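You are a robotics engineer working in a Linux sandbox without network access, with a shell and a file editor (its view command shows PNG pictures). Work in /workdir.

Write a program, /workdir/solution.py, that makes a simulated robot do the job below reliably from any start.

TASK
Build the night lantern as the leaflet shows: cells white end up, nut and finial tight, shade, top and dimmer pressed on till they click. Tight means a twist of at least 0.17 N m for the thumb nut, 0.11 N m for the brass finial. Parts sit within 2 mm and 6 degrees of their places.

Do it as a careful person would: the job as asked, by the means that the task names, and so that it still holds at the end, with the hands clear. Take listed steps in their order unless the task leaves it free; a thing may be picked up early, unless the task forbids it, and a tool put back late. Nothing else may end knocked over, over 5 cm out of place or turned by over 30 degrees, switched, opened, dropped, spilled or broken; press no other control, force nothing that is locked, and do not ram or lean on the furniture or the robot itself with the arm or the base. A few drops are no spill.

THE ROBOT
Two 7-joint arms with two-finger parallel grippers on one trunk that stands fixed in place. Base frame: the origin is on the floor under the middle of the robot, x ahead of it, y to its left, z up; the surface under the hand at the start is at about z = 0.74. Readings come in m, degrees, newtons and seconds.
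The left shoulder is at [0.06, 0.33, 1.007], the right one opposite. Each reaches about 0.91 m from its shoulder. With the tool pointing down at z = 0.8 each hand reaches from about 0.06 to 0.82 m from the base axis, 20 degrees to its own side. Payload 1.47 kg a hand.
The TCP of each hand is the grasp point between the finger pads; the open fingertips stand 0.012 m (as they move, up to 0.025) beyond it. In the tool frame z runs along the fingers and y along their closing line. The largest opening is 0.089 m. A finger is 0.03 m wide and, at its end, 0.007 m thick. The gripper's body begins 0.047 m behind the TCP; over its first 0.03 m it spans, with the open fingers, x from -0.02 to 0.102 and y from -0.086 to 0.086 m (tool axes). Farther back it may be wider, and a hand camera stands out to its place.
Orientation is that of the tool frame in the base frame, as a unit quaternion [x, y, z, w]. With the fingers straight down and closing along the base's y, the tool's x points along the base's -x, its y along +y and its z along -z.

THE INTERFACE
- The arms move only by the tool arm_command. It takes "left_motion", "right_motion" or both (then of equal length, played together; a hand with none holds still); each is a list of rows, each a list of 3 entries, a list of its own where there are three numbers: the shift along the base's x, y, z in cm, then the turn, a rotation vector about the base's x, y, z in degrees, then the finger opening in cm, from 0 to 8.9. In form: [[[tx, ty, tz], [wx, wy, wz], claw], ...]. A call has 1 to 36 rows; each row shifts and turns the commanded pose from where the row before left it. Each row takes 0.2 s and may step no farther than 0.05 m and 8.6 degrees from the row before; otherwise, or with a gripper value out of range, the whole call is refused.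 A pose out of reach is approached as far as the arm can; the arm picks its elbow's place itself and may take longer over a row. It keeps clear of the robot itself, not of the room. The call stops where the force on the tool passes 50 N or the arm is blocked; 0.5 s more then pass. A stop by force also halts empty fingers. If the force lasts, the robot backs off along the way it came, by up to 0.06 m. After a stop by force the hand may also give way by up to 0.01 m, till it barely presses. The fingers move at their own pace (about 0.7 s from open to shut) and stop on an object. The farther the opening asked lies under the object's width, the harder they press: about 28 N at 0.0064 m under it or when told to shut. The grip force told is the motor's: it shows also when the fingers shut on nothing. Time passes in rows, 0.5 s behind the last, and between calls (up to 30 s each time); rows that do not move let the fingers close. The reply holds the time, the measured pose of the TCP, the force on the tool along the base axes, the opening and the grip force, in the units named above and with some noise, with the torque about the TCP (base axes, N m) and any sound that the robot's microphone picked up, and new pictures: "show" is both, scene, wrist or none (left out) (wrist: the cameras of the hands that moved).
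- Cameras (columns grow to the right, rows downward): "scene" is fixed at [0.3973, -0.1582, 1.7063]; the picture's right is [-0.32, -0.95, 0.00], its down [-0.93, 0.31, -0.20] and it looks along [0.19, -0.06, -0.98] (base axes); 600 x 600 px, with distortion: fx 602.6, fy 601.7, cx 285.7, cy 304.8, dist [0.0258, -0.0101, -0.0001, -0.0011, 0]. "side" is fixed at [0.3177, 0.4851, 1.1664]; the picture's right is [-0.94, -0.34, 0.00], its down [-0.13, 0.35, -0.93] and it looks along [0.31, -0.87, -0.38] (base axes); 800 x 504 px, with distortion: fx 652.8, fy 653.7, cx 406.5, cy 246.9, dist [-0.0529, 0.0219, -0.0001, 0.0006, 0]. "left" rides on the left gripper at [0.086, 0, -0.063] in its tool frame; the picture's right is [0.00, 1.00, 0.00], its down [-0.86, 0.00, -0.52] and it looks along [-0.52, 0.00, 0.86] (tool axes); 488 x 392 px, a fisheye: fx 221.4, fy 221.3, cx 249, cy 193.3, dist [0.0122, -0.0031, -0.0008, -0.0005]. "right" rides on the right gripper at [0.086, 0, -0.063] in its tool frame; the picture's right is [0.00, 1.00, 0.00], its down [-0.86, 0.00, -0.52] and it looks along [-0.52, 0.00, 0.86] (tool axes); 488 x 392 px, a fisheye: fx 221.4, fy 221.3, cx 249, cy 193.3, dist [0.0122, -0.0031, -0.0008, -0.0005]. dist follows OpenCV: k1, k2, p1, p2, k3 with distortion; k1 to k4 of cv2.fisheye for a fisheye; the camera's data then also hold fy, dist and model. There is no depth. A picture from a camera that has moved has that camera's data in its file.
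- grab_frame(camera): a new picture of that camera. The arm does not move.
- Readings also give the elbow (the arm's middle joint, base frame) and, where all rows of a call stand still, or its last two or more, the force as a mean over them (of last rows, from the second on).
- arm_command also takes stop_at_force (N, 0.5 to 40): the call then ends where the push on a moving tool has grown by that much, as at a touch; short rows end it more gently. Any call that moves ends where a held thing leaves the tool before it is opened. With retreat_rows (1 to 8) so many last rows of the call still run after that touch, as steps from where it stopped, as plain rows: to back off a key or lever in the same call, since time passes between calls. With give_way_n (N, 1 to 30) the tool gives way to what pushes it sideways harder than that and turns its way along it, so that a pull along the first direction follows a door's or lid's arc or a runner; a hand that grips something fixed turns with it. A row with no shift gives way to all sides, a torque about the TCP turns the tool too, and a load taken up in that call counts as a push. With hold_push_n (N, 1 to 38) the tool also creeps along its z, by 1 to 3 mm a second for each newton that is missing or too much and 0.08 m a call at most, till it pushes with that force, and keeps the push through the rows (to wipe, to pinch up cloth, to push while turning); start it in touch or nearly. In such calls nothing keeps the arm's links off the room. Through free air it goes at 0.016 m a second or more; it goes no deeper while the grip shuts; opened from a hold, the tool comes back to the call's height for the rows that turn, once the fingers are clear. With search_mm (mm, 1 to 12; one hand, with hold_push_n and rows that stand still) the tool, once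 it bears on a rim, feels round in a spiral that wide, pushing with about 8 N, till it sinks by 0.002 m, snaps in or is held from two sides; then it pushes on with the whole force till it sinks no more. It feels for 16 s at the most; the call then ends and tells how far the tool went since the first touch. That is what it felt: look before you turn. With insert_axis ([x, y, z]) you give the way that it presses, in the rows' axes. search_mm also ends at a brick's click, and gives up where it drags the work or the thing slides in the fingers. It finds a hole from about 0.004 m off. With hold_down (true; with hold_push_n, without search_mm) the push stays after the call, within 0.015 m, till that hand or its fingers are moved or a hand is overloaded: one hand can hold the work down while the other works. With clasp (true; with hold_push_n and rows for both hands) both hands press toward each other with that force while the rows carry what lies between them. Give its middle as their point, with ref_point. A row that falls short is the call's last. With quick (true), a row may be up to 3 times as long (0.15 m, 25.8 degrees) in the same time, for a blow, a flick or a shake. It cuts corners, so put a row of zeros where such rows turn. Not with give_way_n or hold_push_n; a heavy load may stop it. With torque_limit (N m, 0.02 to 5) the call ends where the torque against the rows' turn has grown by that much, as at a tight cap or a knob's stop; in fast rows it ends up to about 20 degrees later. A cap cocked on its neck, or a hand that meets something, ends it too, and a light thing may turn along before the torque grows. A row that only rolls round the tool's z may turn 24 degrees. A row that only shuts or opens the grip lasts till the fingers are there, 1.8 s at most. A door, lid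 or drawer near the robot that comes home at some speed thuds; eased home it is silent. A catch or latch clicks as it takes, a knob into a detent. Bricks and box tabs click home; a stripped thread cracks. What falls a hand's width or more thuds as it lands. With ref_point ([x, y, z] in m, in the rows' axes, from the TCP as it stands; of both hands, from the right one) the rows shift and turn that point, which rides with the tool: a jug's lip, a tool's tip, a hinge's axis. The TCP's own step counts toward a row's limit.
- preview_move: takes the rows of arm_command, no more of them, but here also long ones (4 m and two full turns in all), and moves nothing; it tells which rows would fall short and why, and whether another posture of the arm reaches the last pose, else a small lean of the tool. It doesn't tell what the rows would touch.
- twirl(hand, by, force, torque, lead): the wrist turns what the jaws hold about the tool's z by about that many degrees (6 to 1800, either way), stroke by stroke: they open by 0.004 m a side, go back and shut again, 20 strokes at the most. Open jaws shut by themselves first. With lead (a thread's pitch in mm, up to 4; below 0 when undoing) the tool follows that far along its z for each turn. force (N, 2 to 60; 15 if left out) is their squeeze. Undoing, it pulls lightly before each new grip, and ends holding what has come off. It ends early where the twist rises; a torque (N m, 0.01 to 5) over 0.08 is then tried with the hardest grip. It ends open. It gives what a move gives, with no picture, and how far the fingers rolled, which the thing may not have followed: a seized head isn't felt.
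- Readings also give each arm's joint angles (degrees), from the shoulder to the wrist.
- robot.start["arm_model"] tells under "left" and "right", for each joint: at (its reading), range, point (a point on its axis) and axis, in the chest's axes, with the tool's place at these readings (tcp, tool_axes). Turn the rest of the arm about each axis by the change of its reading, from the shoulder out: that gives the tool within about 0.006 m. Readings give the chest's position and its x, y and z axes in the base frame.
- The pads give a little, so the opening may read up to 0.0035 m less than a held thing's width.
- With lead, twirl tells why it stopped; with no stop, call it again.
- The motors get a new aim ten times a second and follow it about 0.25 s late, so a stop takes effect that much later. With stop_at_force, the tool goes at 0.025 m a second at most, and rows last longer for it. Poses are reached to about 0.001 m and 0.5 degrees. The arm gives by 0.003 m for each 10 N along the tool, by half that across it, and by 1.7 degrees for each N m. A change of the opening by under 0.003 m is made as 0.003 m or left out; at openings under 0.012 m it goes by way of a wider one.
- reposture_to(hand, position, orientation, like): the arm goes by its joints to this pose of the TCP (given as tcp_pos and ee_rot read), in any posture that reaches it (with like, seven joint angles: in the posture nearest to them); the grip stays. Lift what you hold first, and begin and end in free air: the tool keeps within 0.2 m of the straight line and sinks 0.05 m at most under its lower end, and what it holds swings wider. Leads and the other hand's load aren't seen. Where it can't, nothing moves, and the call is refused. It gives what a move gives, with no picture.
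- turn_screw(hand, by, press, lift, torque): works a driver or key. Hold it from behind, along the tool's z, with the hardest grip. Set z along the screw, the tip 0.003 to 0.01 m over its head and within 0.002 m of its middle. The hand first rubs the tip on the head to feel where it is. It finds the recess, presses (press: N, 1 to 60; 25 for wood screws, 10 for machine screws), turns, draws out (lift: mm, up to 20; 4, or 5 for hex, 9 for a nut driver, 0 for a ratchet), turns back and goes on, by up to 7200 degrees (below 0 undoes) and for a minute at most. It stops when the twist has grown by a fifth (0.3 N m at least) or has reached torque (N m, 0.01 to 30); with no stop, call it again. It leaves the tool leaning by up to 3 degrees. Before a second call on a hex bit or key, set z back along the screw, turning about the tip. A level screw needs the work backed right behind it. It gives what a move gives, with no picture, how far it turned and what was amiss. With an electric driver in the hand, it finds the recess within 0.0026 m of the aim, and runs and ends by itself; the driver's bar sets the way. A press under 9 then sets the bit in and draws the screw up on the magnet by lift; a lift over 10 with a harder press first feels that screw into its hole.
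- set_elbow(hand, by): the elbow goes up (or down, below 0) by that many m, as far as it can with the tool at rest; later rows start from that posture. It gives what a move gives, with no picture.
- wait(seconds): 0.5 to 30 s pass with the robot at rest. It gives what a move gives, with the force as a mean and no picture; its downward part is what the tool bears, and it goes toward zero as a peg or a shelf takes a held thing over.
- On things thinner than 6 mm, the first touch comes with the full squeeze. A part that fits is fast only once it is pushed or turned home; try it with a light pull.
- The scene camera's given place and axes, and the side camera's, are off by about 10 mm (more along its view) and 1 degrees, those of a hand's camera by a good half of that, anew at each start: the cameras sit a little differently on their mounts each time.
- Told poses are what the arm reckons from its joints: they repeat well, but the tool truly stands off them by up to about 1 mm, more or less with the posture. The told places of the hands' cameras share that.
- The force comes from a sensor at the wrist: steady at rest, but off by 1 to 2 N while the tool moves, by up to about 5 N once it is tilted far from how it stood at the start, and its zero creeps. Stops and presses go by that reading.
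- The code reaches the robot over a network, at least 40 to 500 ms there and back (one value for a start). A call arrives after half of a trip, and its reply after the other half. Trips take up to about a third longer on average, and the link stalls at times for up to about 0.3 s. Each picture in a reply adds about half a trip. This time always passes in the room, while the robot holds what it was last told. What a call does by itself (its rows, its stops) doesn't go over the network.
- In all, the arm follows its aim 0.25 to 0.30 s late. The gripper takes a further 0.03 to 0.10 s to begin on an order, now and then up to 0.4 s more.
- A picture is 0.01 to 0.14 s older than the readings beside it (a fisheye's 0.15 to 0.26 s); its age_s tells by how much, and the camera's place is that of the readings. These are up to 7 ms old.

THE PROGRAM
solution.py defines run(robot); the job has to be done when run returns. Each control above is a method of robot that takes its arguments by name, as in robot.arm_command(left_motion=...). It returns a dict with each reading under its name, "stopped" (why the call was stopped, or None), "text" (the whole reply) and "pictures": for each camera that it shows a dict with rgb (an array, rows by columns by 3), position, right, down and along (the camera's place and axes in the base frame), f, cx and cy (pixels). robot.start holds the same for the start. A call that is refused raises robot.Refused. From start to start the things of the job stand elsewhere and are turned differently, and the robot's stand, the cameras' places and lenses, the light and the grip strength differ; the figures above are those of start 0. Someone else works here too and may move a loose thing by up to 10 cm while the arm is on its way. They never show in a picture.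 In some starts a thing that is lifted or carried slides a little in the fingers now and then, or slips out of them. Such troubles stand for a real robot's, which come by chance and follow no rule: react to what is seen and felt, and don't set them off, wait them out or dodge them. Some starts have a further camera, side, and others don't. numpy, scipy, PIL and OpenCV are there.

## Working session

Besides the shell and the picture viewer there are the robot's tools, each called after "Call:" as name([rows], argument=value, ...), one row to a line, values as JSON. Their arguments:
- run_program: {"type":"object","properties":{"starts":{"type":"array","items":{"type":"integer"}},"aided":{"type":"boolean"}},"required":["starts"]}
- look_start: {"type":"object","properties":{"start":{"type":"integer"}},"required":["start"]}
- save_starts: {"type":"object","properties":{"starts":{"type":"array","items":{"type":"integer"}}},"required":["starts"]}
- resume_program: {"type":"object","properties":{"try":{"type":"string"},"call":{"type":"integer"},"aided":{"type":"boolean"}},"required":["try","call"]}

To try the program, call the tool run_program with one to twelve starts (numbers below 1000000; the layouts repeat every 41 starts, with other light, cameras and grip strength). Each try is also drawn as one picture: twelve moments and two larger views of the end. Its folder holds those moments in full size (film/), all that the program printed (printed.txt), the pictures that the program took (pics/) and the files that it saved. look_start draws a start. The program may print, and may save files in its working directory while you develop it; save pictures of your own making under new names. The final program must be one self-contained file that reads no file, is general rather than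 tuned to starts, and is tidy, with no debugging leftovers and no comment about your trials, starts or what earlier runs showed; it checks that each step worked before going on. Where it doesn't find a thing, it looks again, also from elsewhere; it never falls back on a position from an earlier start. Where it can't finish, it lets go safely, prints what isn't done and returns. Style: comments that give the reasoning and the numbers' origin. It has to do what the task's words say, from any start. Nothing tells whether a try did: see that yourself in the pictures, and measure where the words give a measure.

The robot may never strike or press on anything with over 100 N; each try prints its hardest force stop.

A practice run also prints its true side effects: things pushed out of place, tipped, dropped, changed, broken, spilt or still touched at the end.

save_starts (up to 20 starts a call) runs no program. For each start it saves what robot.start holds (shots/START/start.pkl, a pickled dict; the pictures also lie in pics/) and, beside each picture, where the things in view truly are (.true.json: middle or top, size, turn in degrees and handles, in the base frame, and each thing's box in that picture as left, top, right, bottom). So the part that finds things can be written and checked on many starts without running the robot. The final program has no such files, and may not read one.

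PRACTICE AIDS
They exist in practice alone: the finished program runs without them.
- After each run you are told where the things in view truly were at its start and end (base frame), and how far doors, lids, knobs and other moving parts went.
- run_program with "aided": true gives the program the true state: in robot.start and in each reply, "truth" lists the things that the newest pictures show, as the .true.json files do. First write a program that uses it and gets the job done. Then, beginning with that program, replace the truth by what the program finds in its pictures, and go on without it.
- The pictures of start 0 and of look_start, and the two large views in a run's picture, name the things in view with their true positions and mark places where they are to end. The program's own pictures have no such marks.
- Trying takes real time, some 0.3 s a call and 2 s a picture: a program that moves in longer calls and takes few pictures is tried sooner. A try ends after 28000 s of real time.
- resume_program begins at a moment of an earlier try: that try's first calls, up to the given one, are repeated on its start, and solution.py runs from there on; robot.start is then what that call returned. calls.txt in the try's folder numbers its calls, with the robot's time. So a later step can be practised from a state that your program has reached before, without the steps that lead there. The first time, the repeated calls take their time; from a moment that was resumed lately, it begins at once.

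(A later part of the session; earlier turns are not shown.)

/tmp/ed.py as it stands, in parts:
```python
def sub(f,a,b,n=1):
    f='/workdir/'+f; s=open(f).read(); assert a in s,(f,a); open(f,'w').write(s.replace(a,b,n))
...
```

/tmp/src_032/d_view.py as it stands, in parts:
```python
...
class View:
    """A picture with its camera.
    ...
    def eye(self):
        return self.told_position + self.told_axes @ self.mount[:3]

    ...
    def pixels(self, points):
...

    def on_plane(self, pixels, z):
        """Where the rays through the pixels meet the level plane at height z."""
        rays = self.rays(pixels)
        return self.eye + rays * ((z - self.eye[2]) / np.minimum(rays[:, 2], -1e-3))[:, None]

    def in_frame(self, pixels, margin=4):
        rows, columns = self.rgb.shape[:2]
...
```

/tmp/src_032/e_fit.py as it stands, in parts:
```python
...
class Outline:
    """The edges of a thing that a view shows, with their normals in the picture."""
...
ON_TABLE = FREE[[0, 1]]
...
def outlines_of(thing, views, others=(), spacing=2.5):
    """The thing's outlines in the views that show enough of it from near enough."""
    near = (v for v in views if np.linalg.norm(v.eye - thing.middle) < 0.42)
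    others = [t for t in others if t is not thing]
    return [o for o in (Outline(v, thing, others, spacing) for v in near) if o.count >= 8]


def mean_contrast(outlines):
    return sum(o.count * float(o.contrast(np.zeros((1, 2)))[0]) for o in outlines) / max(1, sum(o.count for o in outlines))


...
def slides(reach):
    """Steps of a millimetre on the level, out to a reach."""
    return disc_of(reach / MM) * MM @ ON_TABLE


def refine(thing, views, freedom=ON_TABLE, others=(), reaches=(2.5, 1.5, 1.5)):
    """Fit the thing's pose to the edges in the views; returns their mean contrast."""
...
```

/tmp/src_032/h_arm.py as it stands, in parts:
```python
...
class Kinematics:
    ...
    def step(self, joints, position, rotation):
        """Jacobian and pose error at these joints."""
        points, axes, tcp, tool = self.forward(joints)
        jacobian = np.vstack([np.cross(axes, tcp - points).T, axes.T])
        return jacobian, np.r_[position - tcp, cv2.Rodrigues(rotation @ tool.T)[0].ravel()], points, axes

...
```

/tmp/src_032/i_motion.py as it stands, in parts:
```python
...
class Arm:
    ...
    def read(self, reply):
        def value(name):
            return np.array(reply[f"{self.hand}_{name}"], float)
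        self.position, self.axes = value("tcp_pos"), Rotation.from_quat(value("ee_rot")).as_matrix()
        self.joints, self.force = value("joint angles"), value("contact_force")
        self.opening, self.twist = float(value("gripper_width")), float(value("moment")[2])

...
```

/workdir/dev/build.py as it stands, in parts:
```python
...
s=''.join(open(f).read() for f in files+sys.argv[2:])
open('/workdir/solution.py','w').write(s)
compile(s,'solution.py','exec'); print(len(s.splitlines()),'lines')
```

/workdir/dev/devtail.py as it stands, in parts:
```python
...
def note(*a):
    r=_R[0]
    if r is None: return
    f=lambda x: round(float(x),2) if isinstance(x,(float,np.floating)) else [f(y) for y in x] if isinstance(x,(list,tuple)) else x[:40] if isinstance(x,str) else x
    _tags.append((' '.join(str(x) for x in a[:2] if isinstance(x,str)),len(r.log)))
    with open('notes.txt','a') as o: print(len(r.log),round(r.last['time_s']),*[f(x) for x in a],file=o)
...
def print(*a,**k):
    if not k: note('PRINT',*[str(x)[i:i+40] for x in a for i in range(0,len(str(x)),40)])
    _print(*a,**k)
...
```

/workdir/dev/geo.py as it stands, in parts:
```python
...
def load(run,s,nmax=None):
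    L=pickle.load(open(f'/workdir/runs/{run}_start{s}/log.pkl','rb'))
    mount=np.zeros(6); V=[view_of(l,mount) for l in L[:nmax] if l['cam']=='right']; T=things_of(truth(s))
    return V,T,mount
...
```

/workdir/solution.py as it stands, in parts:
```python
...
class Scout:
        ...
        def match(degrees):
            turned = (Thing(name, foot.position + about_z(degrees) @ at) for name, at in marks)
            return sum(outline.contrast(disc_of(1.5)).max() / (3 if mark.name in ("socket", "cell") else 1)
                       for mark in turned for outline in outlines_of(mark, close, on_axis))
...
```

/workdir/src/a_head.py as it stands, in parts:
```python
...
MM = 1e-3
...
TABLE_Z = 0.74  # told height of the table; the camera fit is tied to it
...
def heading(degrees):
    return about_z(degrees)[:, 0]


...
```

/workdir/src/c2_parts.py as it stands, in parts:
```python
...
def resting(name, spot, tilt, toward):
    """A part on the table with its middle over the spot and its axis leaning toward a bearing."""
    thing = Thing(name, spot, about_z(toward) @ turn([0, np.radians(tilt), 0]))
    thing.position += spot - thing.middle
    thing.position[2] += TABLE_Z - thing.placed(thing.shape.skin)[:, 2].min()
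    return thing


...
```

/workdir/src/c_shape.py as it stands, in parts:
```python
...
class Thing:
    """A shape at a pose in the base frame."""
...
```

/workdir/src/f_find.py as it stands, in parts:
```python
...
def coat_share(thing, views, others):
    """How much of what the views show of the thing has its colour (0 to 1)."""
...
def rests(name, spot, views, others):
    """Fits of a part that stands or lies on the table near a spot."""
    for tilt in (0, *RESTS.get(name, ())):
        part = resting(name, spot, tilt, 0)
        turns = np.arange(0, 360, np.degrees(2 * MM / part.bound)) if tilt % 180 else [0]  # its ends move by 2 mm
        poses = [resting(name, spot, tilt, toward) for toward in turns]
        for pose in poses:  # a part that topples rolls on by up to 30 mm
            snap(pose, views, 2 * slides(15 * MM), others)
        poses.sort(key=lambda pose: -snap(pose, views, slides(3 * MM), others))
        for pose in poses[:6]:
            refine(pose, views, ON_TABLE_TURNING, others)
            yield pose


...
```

```bash
cd /workdir; cat src/k_helper.py src/l_build.py
```

```text
PARK = np.array([0.42, 0.42, 1.10])  # the left hand's place, out of the right arm's way


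class Helper:
    """The left hand. The top turns in its snap fit at 0.06 N m, so it has to be held while the finial goes on."""

    def __init__(self, arm):
        self.arm, self.room = arm, arm.room
        self.standby = None  # where it came in from, for as long as it is at the lantern

    def plan(self, top):
        """The grip on the top's rim, and the place and joints from which a straight way leads there.

        The hand is nearly level with its camera down, so that all of it stays under the right one."""
        arm, rim = self.arm, top.placed(UP * 0.005)  # the pads then end 9 mm under the right hand's fingertips
        toward = bearing(arm.model.shoulder - rim)
        lantern = [t for t in self.room.things + self.room.unsure if gap(t, top) < 0]
        for degrees in (-30, -15, -45, 15, -60, 30):  # straight on, the wrist would be at its stop
            axes = tool_axes(toward + degrees, -80)
            position = rim - axes[:, 2] * (tip_reach(FITS["top"].width) - 0.008)
            standby = arm.above(position - axes[:, 2] * 0.08, axes, arm.asked)
            for joints in arm.postures(standby, axes):
                way = arm.model.follow(joints, position, axes, count=4)
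                if (arm.spare(joints, arm.asked, CARRY_MARGIN) >= 0
                        and all(arm.model.within(q) and arm.spare(q, arm.asked, 0.008, lantern) >= 0 for q in way)):
                    return position, axes, standby, joints
        raise NoWay("the left hand cannot get at the top")

    def hold(self, top):
        arm, width = self.arm, FITS["top"].width
        arm.spread(width + FINGER_ROOM)
        position, axes, standby, joints = self.plan(top)
        arm.travel(standby, axes, joints)
        self.standby = standby
        if arm.move(position, stop_at_force=5)["stopped"]:
            raise Astray("the left hand met something at the top")
        note("left at", arm.position / MM, arm.force, arm.joints)
        arm.grip(0, still=10, give_way_n=1.5)  # it centres itself by feel: 4 N would tip the lantern
        note("left holds", (arm.position - position) / MM, rotvec_of(arm.axes @ axes.T) * 57.3, arm.force, arm.opening / MM)
        if abs(arm.opening - width) > 3 * MM:
            raise Astray("the left hand did not close on the top")

    def leave(self):
        arm = self.arm
        if self.standby is not None:
            arm.grip(FITS["top"].width + FINGER_ROOM)
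            arm.go(self.standby)
            self.standby = None
        if np.linalg.norm(arm.position - PARK) > 0.01:
            arm.travel(PARK, tool_axes(0))


# Where to try when a part lands on a rim, in the tool's x and y (mm). The parts have 0.55 to
# 1 mm of play; the fingers centre them along y, so x comes first.
PECKS = [(0, 0), (0.8, 0), (-0.8, 0), (0, 0.8), (0, -0.8), (1.3, 0.7), (-1.3, -0.7), (1.3, -0.7), (-1.3, 0.7)]
TIGHT = {"nut": 0.17, "finial": 0.11}  # N m, as the task gives them
PITCH, TURNS = 1 * MM, 6  # of both threads
LOOSE = ("lower", "let fall")  # parts that only lie in their places
PATIENCE = 10  # troubles in a row with one part before the job is given up


class Builder:
    """Puts the lantern together; the right hand does the work."""

    def __init__(self, robot):
        self.room = Room()
        self.arm, left = Arm(robot, "right", self.room), Arm(robot, "left", self.room)
        self.arm.other, left.other = left, self.arm
        self.scout = Scout(self.arm, [arm.view_in(robot.start) for arm in (self.arm, left)])
        self.handler, self.helper = Handler(self.arm, self.scout), Helper(left)
        self.done = 0  # steps of the leaflet
        self.offered = False  # whether the next part has been brought over its place

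    @property
    def to_do(self):
        return [name for name, _ in STEPS[self.done:]]

    def missing(self, name):
        """Whether fewer such parts are known to be on the table than are still needed."""
        return sum(t.name == name for t in self.scout.loose) < self.to_do.count(name)

    def build(self):
        scout, room = self.scout, self.room
        troubles, look_round = 0, True
        while self.to_do and troubles < PATIENCE:
            name, at = STEPS[self.done]
            self.arm.retries = self.helper.arm.retries = troubles
            try:
                self.clear_hands()
                if look_round:
                    scout.survey(self.to_do, spread=(1.0, 1.0, 0.6, 1.25)[troubles % 4])
                    note("survey", len(scout.loose), len(self.to_do), self.arm.mount / MM)
                    look_round = False
                if len(scout.lantern) == 1 and not scout.easy(scout.foot.position):
                    self.handler.bring_closer(scout.foot)  # the hand could not work all round it there
                if not (troubles and self.missing(name) and self.resume(name, at)):
                    self.mount(name, at)
                self.done, self.offered, troubles = self.done + 1, False, 0
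                room.tallest = SHAPES["shade"].height + 3 * MM  # the foot is no longer a loose thing
            except Trouble as trouble:
                print(f"{name}: {trouble}")
                troubles += 1
                look_round = look_round or isinstance(trouble, Astray) or troubles % 3 == 0
                if isinstance(trouble, Dropped):
                    scout.fallen.add(name)
                if self.offered:  # the part may be left on the lantern, as high as its rim
                    room.things = [t for t in room.things if t in scout.lantern or gap(t, scout.foot) > -0.01]
                    room.unsure = [Thing(name, scout.foot.placed(at * MM + UP * FITS[name].entry))]

    def clear_hands(self):
        """Get the hands empty and up to the height for travel, whatever they were doing."""
        arm = self.arm
        if arm.load is not None and arm.load.name != "foot" and gap(arm.carried(), self.scout.foot) < 0 and self.holds():
            self.room.things.remove(self.handler.let_go())  # pulling harder would lift the lantern
        if arm.load is None and arm.asked == 0:
            arm.grip(arm.opening + RELEASE)
        arm.rise()
        self.helper.leave()
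        if arm.load is not None:
            self.handler.set_down(arm.position)

    def withdraw(self):
        """Leave the hands empty and well clear of everything."""
        arm = self.arm
        with suppress(Trouble):
            self.clear_hands()
        with suppress(Trouble):
            self.helper.leave()
        with suppress(Trouble):
            if arm.load is not None:  # no good place was found for it: put it down where it is
                arm.rows(-UP * (self.height + 0.01), step=5 * MM, stop_at_force=3)
                self.handler.let_go()
                arm.rise()
        with suppress(Trouble):
            arm.travel(np.array([0.38, self.room.wall + 0.25, 1.05]), tool_axes(arm.side))

    def stances(self, name, at):
        """The (side, offset) pairs with which the fingers keep clear of what is on the lantern."""
        arm, foot = self.arm, self.scout.foot
        if name == "collar":  # the fingers end beside the dimmer, not on it
            pin = bearing(foot.rotation @ PIN)
            return [(side, 0.0) for side in arm.sides() if abs(wrap(side - pin, 180)) < 45]
        if FITS[name].finish == "screw":  # the last joint, which ends near 170 degrees, is wound back for a long turn
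            wrists = {side: joints[6] for side in arm.sides() for joints in islice(arm.postures(foot.position + UP * 0.15, tool_axes(side)), 1)}
            return [(side, 0.0) for side in sorted(wrists, key=lambda side: abs(wrists[side] + 110 - 35 * (arm.retries % 3)))]
        if not at.any():
            return [(side, 0.0) for side in arm.sides()]
        # Cells and dimmer are held near the fingers' inner edge, away from the other cells and the barrel.
        outward = bearing(foot.rotation @ at)
        offset, leeway = (7 * MM, (0, 8, -8)) if name == "cell" else (5 * MM, (0, 15, -15, 30, -30))
        return [(outward + flip + degrees, offset if flip else -offset) for flip in (0, 180) for degrees in leeway]

    def plan_stance(self, part, at, offset=None):
        """How the hand stands to hold the part at its place: side, offset, the place above and the joints there."""
        stances = [s for s in self.stances(part.name, at) if offset in (None, s[1])]
        poses = [grasp(part, side, offset=shift) for side, shift in stances]
        on_lantern = [t for t in self.room.things if gap(t, self.scout.foot) < 0 and (t in self.scout.lantern or t.name == part.name)]
        i, top, joints = self.arm.way_down(poses, FITS[part.name].width + FINGER_ROOM, on_lantern)
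        return *stances[i], top, joints

    def seated(self, name, at):
        """The part where it belongs. What guides it may itself stand a little off the foot's axis."""
        fit, scout = FITS[name], self.scout
        guide = next(t for t in scout.lantern if t.name == fit.onto)
        return Thing(name, np.r_[guide.placed(at * MM)[:2], TABLE_Z + fit.seat])

    def sight_lantern(self, name, at, side):
        scout, fit = self.scout, FITS[name]
        view = scout.sight(scout.foot, side, scout.foot.placed(at * MM + UP * fit.entry))
        guide = next(t for t in scout.lantern if t.name == fit.onto)
        if guide is not scout.foot:
            seen = guide.copy()
            contrast = refine(seen, [view], ON_TABLE, [t for t in scout.occluders if t is not guide])
            note("guide", (seen.position - guide.position)[:2] / MM, (seen.position - scout.foot.position)[:2] / MM, contrast)
            if contrast > SEEN:
                guide.position = seen.position
        return view

    def mount(self, name, at):
        """Fetch a part and put it on."""
        arm = self.arm
        note("MOUNT", name)
        part = self.find(name)
        self.offered, self.room.unsure = gap(part, self.scout.foot) < 0, []
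        _, offset, _, _ = self.plan_stance(self.seated(name, at), at)
        self.fetch(part, offset)
        side, _, _, _ = self.plan_stance(self.seated(name, at), at, offset)
        self.sight_lantern(name, at, side)
        seat = self.seated(name, at)
        side, _, top, joints = self.plan_stance(seat, at, offset)
        self.offered = True
        self.approach(name, top, side, joints)
        self.enter(seat)
        self.finish(seat)

    def seek_on_lantern(self, name, at):
        """Look from all round for a part on the lantern; returns it, if seen, and whether it is in line with its seat."""
        scout, fit = self.scout, FITS[name]
        side = self.stances(name, at)[0][0]
        views = [self.sight_lantern(name, at, side)]
        part = self.seated(name, at)
        entry = part.middle + UP * (fit.entry - fit.seat)
        for s in sorted(side + np.array([0, 120, 240]), key=self.arm.wrist_turn):
            with suppress(NoWay):
                views.append(scout.view_from(entry + heading(s) * 0.08 + UP * (0.12 + part.shape.height / 2), [s, s + 30, s - 30]))
        snap(part, views, np.arange(-2 * MM, fit.entry - fit.seat + 4 * MM, MM)[:, None] * FREE[2], scout.lantern)
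        snap(part, views, slides(4 * MM), scout.lantern)
        refine(part, views, FREE[:3], scout.lantern)
        reach = (scout.foot.shape.radius - part.shape.radius) * np.array([1, 1, 0])  # farther out it would fall off
        highest = max(t.position[2] + t.shape.height for t in scout.lantern) - TABLE_Z + part.bound + 4 * MM
        askew = perches(name, entry, scout.foot.position - reach + UP * 0.02, scout.foot.position + reach + UP * highest, views, scout.lantern)
        merit, best = best_fit([part], askew, views, scout.lantern, UP)
        note("on lantern", name, best is part, (best.middle - scout.foot.position) / MM, best.tilt, bearing(best.axis), merit)
        # The part scores 0.12 to 0.37, those below it up to 0.14; it is ever likelier here while the table does not show it.
        if merit < max(0.08, 0.17 - 0.03 * scout.misses):
            return None, False
        scout.misses = 0
        return best, best is part

    def resume(self, name, at):
        """After a trouble the part may be on the lantern. In line with its seat, it is finished from there."""
        arm, scout, fit = self.arm, self.scout, FITS[name]
        part, in_line = self.seek_on_lantern(name, at)
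        self.room.unsure = []
        if part is None:
            return False
        self.offered, seat = True, self.seated(name, at)
        if not in_line:  # it is fetched like any fallen part
            self.room.things.append(part)
            return False
        if fit.finish in LOOSE and np.linalg.norm(part.position - seat.position) < 2.5 * MM:
            scout.lantern.append(seat)
            self.room.things.append(seat)
            return True
        self.room.things.append(part)
        side, offset, top, joints = self.plan_stance(part, at)
        arm.spread(fit.width + FINGER_ROOM)
        self.approach(name, top, side, joints)
        self.handler.take(part, grasp(part, side, offset=offset)[0])
        if not self.is_in(seat):
            raise Trouble("it lies on the rim")
        self.finish(seat)
        return True

    def approach(self, name, above, side, joints):
        self.arm.travel(above, tool_axes(side), joints)
        if name == "finial":
            self.helper.hold(self.scout.lantern[-1])

    def finish(self, seat):
        """Take a part that has entered home, and let go of it."""
        arm, finish = self.arm, FITS[seat.name].finish
        {"lower": self.lower, "let fall": self.lower, "press": self.press, "screw": self.screw}[finish](seat)
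        part = self.handler.let_go()
        part.position, part.rotation = seat.position, seat.rotation
        arm.rise()
        self.helper.leave()
        if finish in LOOSE:  # the others have clicked or got tight
            self.inspect(part)
        elif self.room.clicks < self.clicks_due(seat):
            raise Trouble("a snap fit has sprung")
        self.scout.lantern.append(part)

    def find(self, name):
        scout = self.scout
        if self.missing(name):
            return scout.hunt(name, scout.search.hints(name), scout.guess)
        return min((t for t in scout.loose if t.name == name),  # one that has fallen on the lantern is in the way there
                   key=lambda t: (gap(t, scout.foot) > 0, np.linalg.norm(t.position - self.arm.model.shoulder)))

    def fetch(self, part, offset):
        """Take a part with the hand upright, standing it up or bringing it closer first where need be."""
        handler = self.handler
        for _ in range(5):  # from upside down it takes two turns; it may be hemmed in, and it may topple again
            if part.tilt > 5:
                part = handler.stand_up(part)
            elif not handler.can_take(part, handler.grips(part, offset=offset)):
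                part = handler.bring_closer(part)
            else:
                return handler.pick(part, handler.grips, offset=offset)
        raise Trouble("it cannot be taken upright")

    @property
    def height(self):
        """The load's underside above the table."""
        return self.arm.carried().position[2] - TABLE_Z

    def bring(self, point, **options):
        """Move the load's underside to a point."""
        return self.arm.move(point - self.arm.aim_axes @ self.arm.load.position, **options)

    def enter(self, seat):
        """Get the load past the rim that it has to clear."""
        arm, fit = self.arm, FITS[seat.name]
        if not (self.handler.check_load() and fit.lowest < arm.load.position[2] - tip_reach(fit.width) < fit.highest):
            raise Trouble("it has slid in the fingers")
        entry, axes = seat.position + UP * (fit.entry - fit.seat), arm.aim_axes
        for x, y in PECKS:
            place = entry + axes @ [x * MM, y * MM, 0]
            if self.bring(place + UP * 0.005, stop_at_force=3)["stopped"]:
                raise Trouble("it met something on the way down")
            if self.bring(place - UP * 0.005, step=1 * MM, stop_at_force=2.5)["stopped"]:
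                if seat.name == "dimmer" and not self.is_in(seat):
                    arm.rows(still=6, hold_push_n=8, search_mm=3)  # this push would tip a wider or taller part in the fingers
                else:
                    arm.rows(still=3, hold_push_n=3)  # a chamfer may still draw it in
            note("peck", x, y, (arm.carried().position - entry) / MM, arm.force)
            if self.is_in(seat):
                return
            arm.go(arm.aim + UP * (fit.entry + 0.007 - self.height), axes)
        raise Trouble("it does not go in")

    def is_in(self, seat):
        """Whether the load has sunk past its rim or, if it has a thread, whether that holds."""
        fit = FITS[seat.name]
        if fit.finish != "screw":
            return self.height < fit.entry - 0.002
        self.stroke(seat, 165, hold_push_n=4, torque_limit=0.1)  # a thread that has only just caught comes off at a pull
        return self.holds()

    def holds(self):
        """Whether the load resists a pull of 3.5 N; the foot weighs 8.6 N."""
        arm, before = self.arm, self.height
        for _ in range(20):  # the arm springs by 0.7 mm for each newton, and it may be pushing still
            arm.rows(UP * 1.5 * MM, still=2)
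            if self.height > before + 2 * MM or arm.force[2] < -3.5:
                break
        note("pull", (self.height - before) / MM, self.height / MM, arm.force)
        return self.height < before + 2 * MM

    def lower(self, seat):
        arm, fit = self.arm, FITS[seat.name]
        # Over the collar's seat the palm would meet the post, so the collar falls the last 5 mm.
        end = fit.seat + 0.005 if fit.finish == "let fall" else fit.seat
        arm.rows(UP * (end - self.height - (0.003 if fit.finish == "lower" else 0)), step=3 * MM, stop_at_force=4)
        note("lowered", self.height / MM - end / MM, arm.force)
        if self.height > end + 0.006:  # less may be a slide in the fingers; the look afterwards tells
            raise Trouble("it stopped short of its seat")

    def clicks_due(self, seat):
        return sum(FITS[t.name].finish == "press" for t in self.scout.lantern + [seat])

    def press(self, seat):
        """Push ever harder until every snap fit up to this part has clicked, also one that has sprung again."""
        room, due = self.room, self.clicks_due(seat)
        arm = self.helper.arm if seat.name == "finial" else self.arm  # the finial would slide in the fingers
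        for force in (12, 18, 24, 30):
            if room.clicks < due:
                arm.rows(still=6, hold_push_n=force, insert_axis=[0, 0, -1])
                note("press", force, self.height / MM - FITS[seat.name].seat / MM, arm.force, room.clicks)
        if room.clicks < due and not self.holds():  # two clicks may have sounded as one
            raise Trouble("it did not click")
        room.clicks = due

    def screw(self, seat):
        """Run it down in long strokes, then tighten it slowly."""
        left, turned = min(self.height - FITS[seat.name].seat, TURNS * PITCH), 0.0
        while True:
            self.regrip(seat, max(0, left - PITCH * turned / 360))
            reply, degrees = self.stroke(seat, 315, hold_push_n=4, torque_limit=0.1)
            turned += degrees
            note("stroke", degrees, turned, self.height / MM, reply["right_moment"], reply["stopped"])
            if reply["stopped"]:
                break
            if turned > 1.5 * TURNS * 360:
                raise Trouble("it turns without getting tight")
        if not (self.tighten(seat, 1.4) or self.tighten(seat, 1.25)):
            raise Trouble("it does not get tight")

    def tighten(self, seat, margin):
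        """Turn by 4 degrees at a time; returns whether the wrist has felt the margin times the twist asked.

        Part of that twist may be rubbing, so it goes on for 30 degrees more, or up to twice the twist asked.
        The foot's own weight keeps it from turning along. A harder push would slide the fingers down."""
        arm = self.arm
        zero, twists, felt = self.regrip(seat, 0), [0.0], [0.0]
        for _ in range(int(min(160, arm.roll_room(1, arm.load_width, self.scout.lantern)) / 4)):
            self.press(seat)
            arm.rows(swing=arm.aim_axes[:, 2] * np.radians(4), still=1, hold_push_n=2)
            note("twist", arm.twist - zero, arm.opening / MM, self.height / MM, arm.force)
            twists.append((arm.twist - zero) / TIGHT[seat.name])
            felt.append(np.mean(twists[-2:]))  # single readings scatter by 0.03 N m
            if felt[-1] > 2 or max(felt[:-7], default=0) > margin:
                break
        return max(felt) > margin

    def stroke(self, seat, most, **options):
        """Turn the load clockwise. The jolt of a thread catching can spring the shade, which would then turn along."""
        arm = self.arm
        self.press(seat)
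        room = arm.roll_room(1, arm.load_width, self.scout.lantern)
        if not room:
            raise NoWay("the wrist has no room to turn")
        reply, degrees = arm.roll(min(most, room), **options)
        self.press(seat)
        return reply, degrees

    def regrip(self, seat, height):
        """Let go, turn the hand back and take hold again; steps of 45 degrees land on the nut's flats.

        The thread has drawn the hand toward its axis, so the hand stays over the place where it let go.
        Returns the twist that the wrist reads with the fingers free."""
        arm, part = self.arm, self.handler.let_go()
        part.position[2], part.rotation = seat.position[2] + height, seat.rotation
        arm.go(*grasp(part, arm.side))
        back = arm.roll_room(-1, arm.asked, self.scout.lantern + [part]) // 45 * 45
        if back:
            arm.roll(-back)
            arm.go(*grasp(part, arm.side))
        zero = arm.twist
        self.handler.close_on(part)
        return zero

    def inspect(self, part):
        """Look whether a part that has been let go lies in its place."""
        rise, contrast = shift_along(part, self.arm.look(), UP, [t for t in self.room.things if t is not part])
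        if contrast < SEEN or not -6 * MM < rise < 3 * MM:
            raise Trouble("it does not lie in its place")


def run(robot):
    builder = Builder(robot)
    try:
        builder.build()
    except Trouble as trouble:
        print(trouble)
    finally:
        builder.withdraw()
    print(f"Not done: {', '.join(builder.to_do)}." if builder.to_do else "The lantern is built.")
```

```bash
cd /workdir; export OMP_NUM_THREADS=1 OPENBLAS_NUM_THREADS=1; python3 - <<'E'
exec(open('/tmp/ed.py').read())
sub('src/f_find.py','''        part = resting(name, spot, tilt, 0)
        turns = np.arange(0, 360, np.degrees(2 * MM / part.bound)) if tilt % 180 else [0]  # its ends move by 2 mm
        poses = [resting(name, spot, tilt, toward) for toward in turns]
''','''        if tilt % 180:  # turned in steps that move its ends by 2 mm
            poses = [resting(name, spot, tilt, toward) for toward in np.arange(0, 360, np.degrees(2 * MM / Thing(name, spot).bound))]
        else:  # shifted, so that one of them falls between the coarse steps below
            poses = [resting(name, spot + 5 * step[:3], tilt, 0) for step in slides(MM)]
''')
E
python3 dev/build.py l dev/logger.py dev/devtail.py; cat dev/lib.py | head -30; (timeout 560 python3 /tmp/t12.py 0 > /tmp/t12_0.txt 2>&1 &) ; timeout 560 python3 /tmp/t12.py 1 > /tmp/t12_1.txt 2>&1; sleep 5; cat /tmp/t12_0.txt /tmp/t12_1.txt
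```

```text
2171 lines
import sys,glob; sys.path.insert(0,'/workdir/dev')
from common import *
for _f in sorted(glob.glob('/workdir/src/*.py'),key=lambda f:f.split('/')[-1].replace('c2','cz')):
    exec(compile(open(_f).read(),_f,'exec'))
np.set_printoptions(precision=2,suppress=True,linewidth=200)
NAME={'lantern foot':'foot','green cell':'cell','battery barrel':'barrel','brass collar':'collar','light plate':'plate','amber filter':'filter','thumb nut':'nut','lantern shade':'shade','lantern top':'top','brass finial':'finial','dimmer cap':'dimmer'}
def things_of(T): return [Thing(NAME[t['name']],[*t['centre'][:2],0.74],about_z(t['yaw'])) for t in T if t['name'] in NAME]
def true_wall(s): return [t for t in truth(s) if t['name'] in('anchor winch','foremast')][0]['centre'][1]-0.665
def hand_of(r,h): return (np.array(r[h+'_tcp_pos']),Rotation.from_quat(r[h+'_ee_rot']).as_matrix(),r[h+'_gripper_width'])
def room_picture(room):
    h=room.heights(0); im=cv2.applyColorMap(np.uint8(np.clip(h/0.28,0,1)**0.5*255),cv2.COLORMAP_VIRIDIS)
    im[:,int((room.wall-room.Y[0])/room.CELL)]=(0,0,255)
    return im[::-1,::-1].copy()
class FakeRobot:
    class Refused(Exception): pass
    def __init__(self,s): self.start=start(s)
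SURVEYS=sorted(glob.glob('/workdir/runs/01[456]_start*'))
def load_views(run,limit=None,mount=None):
    st,log=pickle.load(open(run+'/log.pkl','rb')); mount=np.zeros(6) if mount is None else mount
    views=[View(r['pictures']['right'],mount,hand_of(r,'right')) for n,kw,r in log if not isinstance(r,str) and r.get('pictures') and 'right' in r['pictures']]
    return int(run.split('start')[-1]),st,views[:limit],mount
def note(*a): pass
tart91 552 dimmer 90.0 -> 90 1 0.19 2s 
tart91 631 dimmer 90.0 -> 90 1 0.22 2s 
tart91 692 dimmer 180.0 -> 180 1 0.32 3s 
tart91 815 dimmer 180.0 -> 180 2 0.31 3s 
tart94 448 dimmer 0.0 -> 0 1 0.35 2s 
tart94 512 dimmer 90.0 -> 0 2 0.22 2s XXX
tart94 611 dimmer 90.0 -> 0 2 0.22 2s XXX
tart94 671 dimmer 90.0 -> 90 1 0.2 2s 
tart16 99 finial 180.0 -> 0 5 0.11 12s XXX
tart16 202 top 0.0 -> 154 5 0.2 20s XXX
tart18 115 nut 0.0 -> 0 0 0.26 8s 
tart18 209 top 0.0 -> 0 0 0.41 21s 
start5 323 dimmer 0.0 -> 0 0 0.27 2s 
start5 1289 finial 77.0 -> 75 0 0.17 10s 
tart21 432 finial 0.0 -> 136 3 0.31 10s XXX
tart25 113 cell 90.0 -> 90 0 0.21 5s 
tart45 161 collar 0.0 -> 0 0 0.43 15s 
art111 244 collar 0.0 -> 0 0 0.33 14s 
art111 663 nut 0.0 -> 0 0 0.29 6s 
92 525 top 155.0 -> 154 0 0.44 15s 
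92 621 top 155.0 -> 154 0 0.39 14s 
92 688 top 155.0 -> 154 1 0.31 10s 
92 758 top 0.0 -> 0 1 0.34 9s 
92 818 top 0.0 -> 0 1 0.35 9s 
tart91 607 dimmer 90.0 -> 90 1 0.26 3s 
tart91 663 dimmer 90.0 -> 90 1 0.21 3s 
tart91 748 dimmer 180.0 -> 180 1 0.31 2s 
tart91 870 dimmer 180.0 -> 180 1 0.29 2s 
tart94 477 dimmer 90.0 -> 90 1 0.15 2s 
tart94 565 dimmer 90.0 -> 0 2 0.22 2s XXX
tart94 637 dimmer 90.0 -> 90 1 0.22 2s 
tart16 63 cell 90.0 -> 90 2 0.1 6s 
tart16 135 dimmer 0.0 -> 0 7 0.08 3s 
tart18 79 cell 90.0 -> 90 0 0.22 6s 
tart18 172 shade 0.0 -> 0 0 0.34 21s 
start5 64 cell 90.0 -> 90 0 0.24 5s 
start5 1143 shade 0.0 -> 0 0 0.41 16s 
tart15 96 cell 90.0 -> 90 0 0.27 5s 
tart21 588 finial 90.0 -> 90 0 0.14 13s 
tart15 132 barrel 0.0 -> 0 0 0.37 16s 
tart64 424 finial 0.0 -> 0 0 0.12 8s 
art111 335 collar 0.0 -> 0 0 0.38 13s 
tart42 227 collar 0.0 -> 0 0 0.33 13s 
92 571 top 0.0 -> 0 1 0.34 15s 
92 656 top 0.0 -> 0 1 0.34 17s 
92 723 top 155.0 -> 154 1 0.33 9s 
92 787 top 90.0 -> 90 0 0.15 9s 
92 859 top 0.0 -> 0 1 0.34 8s 
```

```bash
cd /workdir; export OMP_NUM_THREADS=1 OPENBLAS_NUM_THREADS=1; cat > /tmp/t13.py <<'E'
import sys; sys.path.insert(0,'/workdir/dev')
from lib import *
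ims=[]
for d in pickle.load(open('/tmp/exam.pkl','rb')):
    if (d['run'][-2:],d['call']) not in (('16',99),('16',202),('21',432),('16',135)): continue
    views=[View(p,d['mount'],h) for p,h in d['pics']]; name=d['name']; true=d['mid']
    spot=np.r_[true[:2],TABLE_Z]+heading(40)*0.022
    print(d['run'],d['call'],name,d['tilt'],true/MM,d['mount']/MM)
    def score(part):
        o=outlines_of(part,views,[]); c=mean_contrast(o); coat=coat_share(part,views,[])**0.5
        return max(0.1*c,c-0.12)*sum(x.count for x in o)*min(coat,0.7),c,coat,sum(x.count for x in o)
    best={}
    for p in rests(name,spot,views,[]):
        s=score(p); k=round(p.tilt)
        if k not in best or s>best[k][0]: best[k]=(s,p)
    for k,(s,p) in best.items(): print('  ',k,np.array(s),(p.middle-true)/MM)
    t=resting(name,np.r_[true[:2],TABLE_Z],d['tilt'],0); refine(t,views,ON_TABLE); print('  true',np.array(score(t)),(t.middle-true)/MM)
    row=[]
    w=max(best.values(),key=lambda b:b[0])[1]
    for v in views:
        c=v.pixels(true).astype(int); im=np.uint8(np.clip(v.rgb*1.3,0,255)); im=cv2.resize(im,None,fx=3,fy=3,interpolation=cv2.INTER_CUBIC)
        for th,col in((t,(255,0,0)),(w,(0,255,255))):
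            for px in Outline(v,th,[],spacing=4).pixels: cv2.circle(im,tuple(int(a) for a in px*3+1),1,col,-1)
        im=cv2.copyMakeBorder(im,200,200,200,200,0); row.append(im[c[1]*3+50:c[1]*3+350,c[0]*3+50:c[0]*3+350])
    ims.append(np.hstack(row))
cv2.imwrite('/workdir/view/t13.png',np.vstack(ims)[...,::-1])
E
python3 /tmp/t13.py
```

```text
019_start16 99 finial 180.0 [ 615.27 -290.04  754.1 ] [  1.2    4.49  -8.3   15.59   4.67 -23.22]
   0 [  4.77   0.14   0.8  317.  ] [-3.47 -3.08  0.  ]
   75 [  1.19   0.08   0.43 353.  ] [15.62 15.49 -1.76]
   90 [  1.69   0.09   0.51 350.  ] [-0.31  5.17 -1.6 ]
   136 [  0.03   0.11   0.01 311.  ] [25.49 28.4   1.63]
   180 [  4.28   0.14   0.79 303.  ] [-4.24 -6.41  0.  ]
  true [  2.79   0.13   0.75 300.  ] [0.76 0.55 0.  ]
019_start16 135 dimmer 0.0 [ 638.06 -174.1   747.5 ] [  1.2    4.49  -8.3   15.59   4.67 -23.22]
   0 [  2.45   0.15   0.57 164.  ] [-4.07 -5.13 -0.  ]
   90 [  1.02   0.1    0.55 194.  ] [-4.76 -3.91  0.9 ]
   180 [  1.63   0.12   0.66 202.  ] [-4.12 -5.27 -0.7 ]
  true [  0.7    0.09   0.46 162.  ] [-0.41 -0.37 -0.  ]
019_start16 202 top 0.0 [608.51 -96.27 753.  ] [  1.2    4.49  -8.3   15.59   4.67 -23.22]
   0 [ 24.93   0.2    0.89 440.  ] [-3.05  6.94  0.  ]
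   90 [  3.27   0.08   0.93 600.  ] [ 0.2   7.38 12.  ]
   154 [ 42.9    0.22   0.87 587.  ] [ 0.04  4.7  -0.31]
  true [  3.98   0.13   0.9  440.  ] [ 0.3 -0.4  0. ]
021_start21 432 finial 0.0 [ 685.25 -321.45  754.1 ] [ 4.29 -1.34  7.18 10.63 -0.13 -0.42]
   0 [ 13.03   0.2    0.91 247.  ] [-0.02 -0.03  0.  ]
   75 [  2.66   0.13   0.88 302.  ] [ 2.25 -2.34 -1.76]
   90 [  2.52   0.12   0.8  296.  ] [ 0.93 -2.14 -1.6 ]
   136 [ 38.37   0.33   0.93 257.  ] [ 1.7  -2.37  1.63]
   180 [  8.76   0.17   0.95 257.  ] [ 3.01 -4.98  0.  ]
  true [ 13.18   0.2    0.91 247.  ] [-0.03 -0.06  0.  ]
```

View /workdir/view/t13.png

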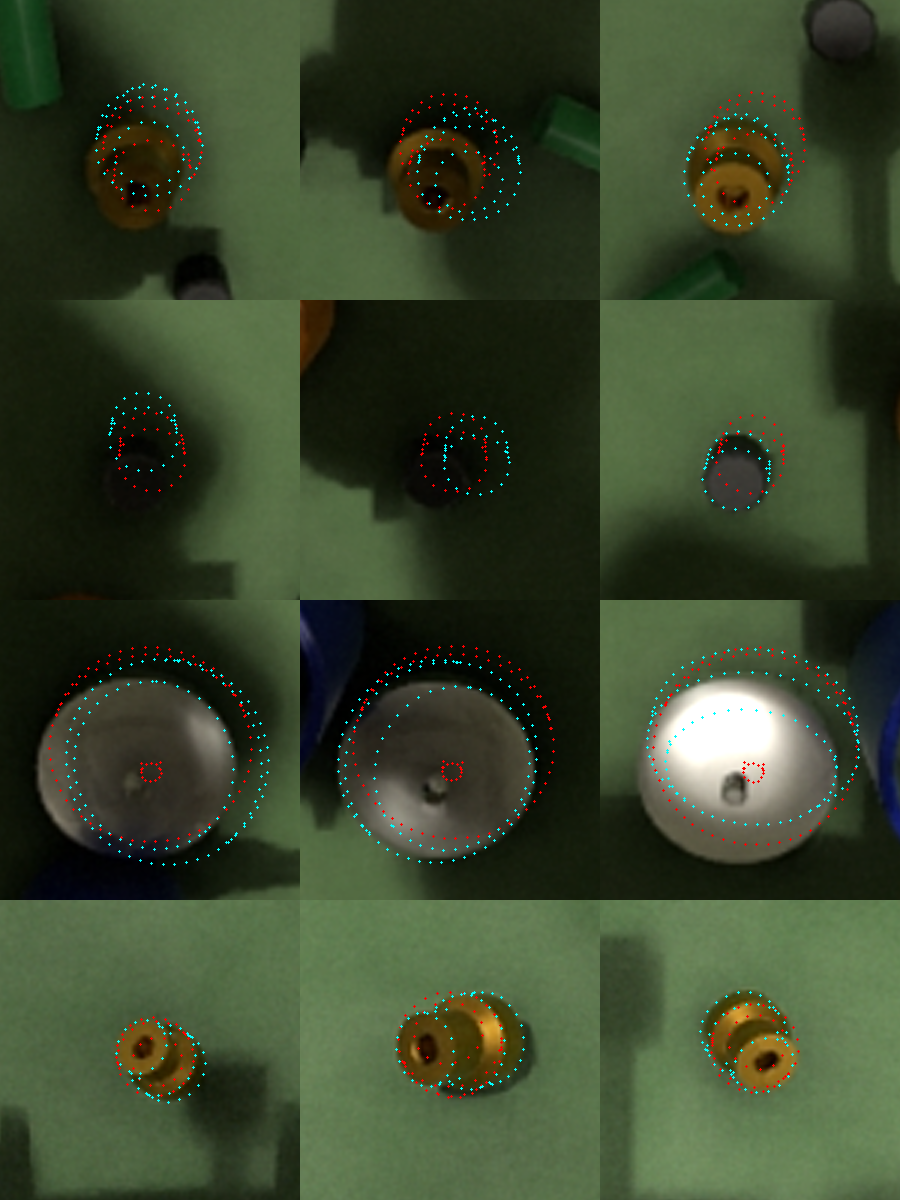

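```bash
cd /workdir; export OMP_NUM_THREADS=1 OPENBLAS_NUM_THREADS=1; cat > dev/final.py <<'E'
"""Build the final solution.py: no notes, no logger, PEP 8 blank lines."""
import ast,glob,re,sys
files=sorted(glob.glob('/workdir/src/*.py'),key=lambda f:f.split('/')[-1].replace('c2','cz'))
s='\n\n\n'.join(open(f).read().strip('\n') for f in files)+'\n'
s=''.join(l for l in s.splitlines(True) if not re.match(r'\s*note\(',l))
s=re.sub(r'\n{4,}','\n\n\n',s)
open(sys.argv[1] if len(sys.argv)>1 else '/workdir/solution.py','w').write(s)
tree=ast.parse(s); print(len(s.splitlines()),'lines; longest',max(map(len,s.splitlines())))
# unused names
loads={n.id for n in ast.walk(tree) if isinstance(n,ast.Name) and isinstance(n.ctx,ast.Load)}|{n.attr for n in ast.walk(tree) if isinstance(n,ast.Attribute) and isinstance(n.ctx,ast.Load)}
for n in ast.walk(tree):
    if isinstance(n,(ast.FunctionDef,ast.ClassDef)) and n.name not in loads and not n.name.startswith('__') and n.name!='run': print('unused def',n.name)
    if isinstance(n,(ast.Import,ast.ImportFrom)):
        for a in n.names:
            if (a.asname or a.name) not in loads: print('unused import',a.name)
    if isinstance(n,ast.Attribute) and isinstance(n.ctx,ast.Store) and n.attr not in loads: print('unused attr',n.attr)
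    if isinstance(n,ast.FunctionDef):
        l={m.id for m in ast.walk(n) if isinstance(m,ast.Name) and isinstance(m.ctx,ast.Load)}
        for m in ast.walk(n):
            if isinstance(m,ast.Name) and isinstance(m.ctx,ast.Store) and m.id not in l and m.id!='_': print('unused var',n.name,m.id)
        for a in n.args.args:
            if a.arg not in l and a.arg!='self': print('unused arg',n.name,a.arg)
for n in tree.body:
    if isinstance(n,ast.Assign):
        for m in ast.walk(n):
            if isinstance(m,ast.Name) and isinstance(m.ctx,ast.Store) and m.id not in loads: print('unused global',m.id)
E
python3 dev/final.py /tmp/final.py; awk 'length>130' /tmp/final.py | wc -l; cat dev/logger.py dev/devtail.py; timeout 500 python3 dev/fake.py 0 17 6 2>&1 | tail -30
```

```text
2109 lines; longest 144
unused def on_plane
unused var mount arm
11


import pickle, traceback, time as _time
class Logged:
    """dev only: records calls and replies"""
    def __init__(self, robot):
        self._robot, self.start, self.Refused, self.log = robot, robot.start, robot.Refused, []
        self.truth = robot.start.get('truth'); self.last = robot.start
    def __getattr__(self, name):
        def call(**kw):
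            try: r = getattr(self._robot, name)(**kw)
            except self.Refused as e:
                self.log.append((name, kw, str(e))); raise
            self.log.append((name, kw, r))
            if r.get('truth'): self.truth = r['truth']
            if 'time_s' in r: self.last = r
            return r
        return call
    def save(self):
        pickle.dump((self.start, self.log), open('log.pkl', 'wb'))

np.set_printoptions(precision=2,suppress=True,linewidth=200)
_R=[None]; _tags=[]
def note(*a):
    r=_R[0]
    if r is None: return
    f=lambda x: round(float(x),2) if isinstance(x,(float,np.floating)) else [f(y) for y in x] if isinstance(x,(list,tuple)) else x[:40] if isinstance(x,str) else x
    _tags.append((' '.join(str(x) for x in a[:2] if isinstance(x,str)),len(r.log)))
    with open('notes.txt','a') as o: print(len(r.log),round(r.last['time_s']),*[f(x) for x in a],file=o)
_print=print
def print(*a,**k):
    if not k: note('PRINT',*[str(x)[i:i+40] for x in a for i in range(0,len(str(x)),40)])
    _print(*a,**k)
_run=run if 'run' in globals() else job
def run(robot):
    robot=_R[0]=Logged(robot)
    try: _run(robot)
    except Exception: traceback.print_exc(); open('notes.txt','a').write(traceback.format_exc())
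    robot.save(); pickle.dump(_tags,open('tags.pkl','wb'))
0 left [] calls 416 t 714 cpu 13.1 strokes 14 ['cell lean 15']
17 left [] calls 445 t 774 cpu 16.7 strokes 14 ['cell lean 25', 'collar lean 15', 'shade lean 15']
6 left [] calls 441 t 759 cpu 14.1 strokes 16 ['foot lean 15']
```

```bash
cd /workdir; grep -n "on_plane" -r src dev/*.py | head; ls shots | tr '\n' ' '; python3 - <<'E'
exec(open('/tmp/ed.py').read())
sub('src/d_view.py','''    def on_plane(self, pixels, z):
        """Where the rays through the pixels meet the level plane at height z."""
        rays = self.rays(pixels)
        return self.eye + rays * ((z - self.eye[2]) / np.minimum(rays[:, 2], -1e-3))[:, None]

''','')
sub('src/l_build.py','''        arm = self.arm
        note("MOUNT", name)
''','''        note("MOUNT", name)
''')
E
python3 dev/final.py /tmp/final.py; python3 dev/build.py l dev/logger.py dev/devtail.py; cp -r src /tmp/src_033; cp solution.py /tmp/sol_033.py; df -h /workdir /tmp | cat; free -m
```

```text
src/d_view.py:86:    def on_plane(self, pixels, z):
0 1 10 11 12 13 14 15 16 17 18 19 2 20 21 22 23 24 25 26 27 28 29 3 4 5 6 7 8 9 2103 lines; longest 144
2165 lines
Filesystem      Size  Used Avail Use% Mounted on
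/dev/vda        252G  7.8G   74G  10% /
/dev/vda        252G  7.8G   74G  10% /
               total        used        free      shared  buff/cache   available
Mem:            3984         369        3336          13         516        3615
Swap:              0           0           0
```

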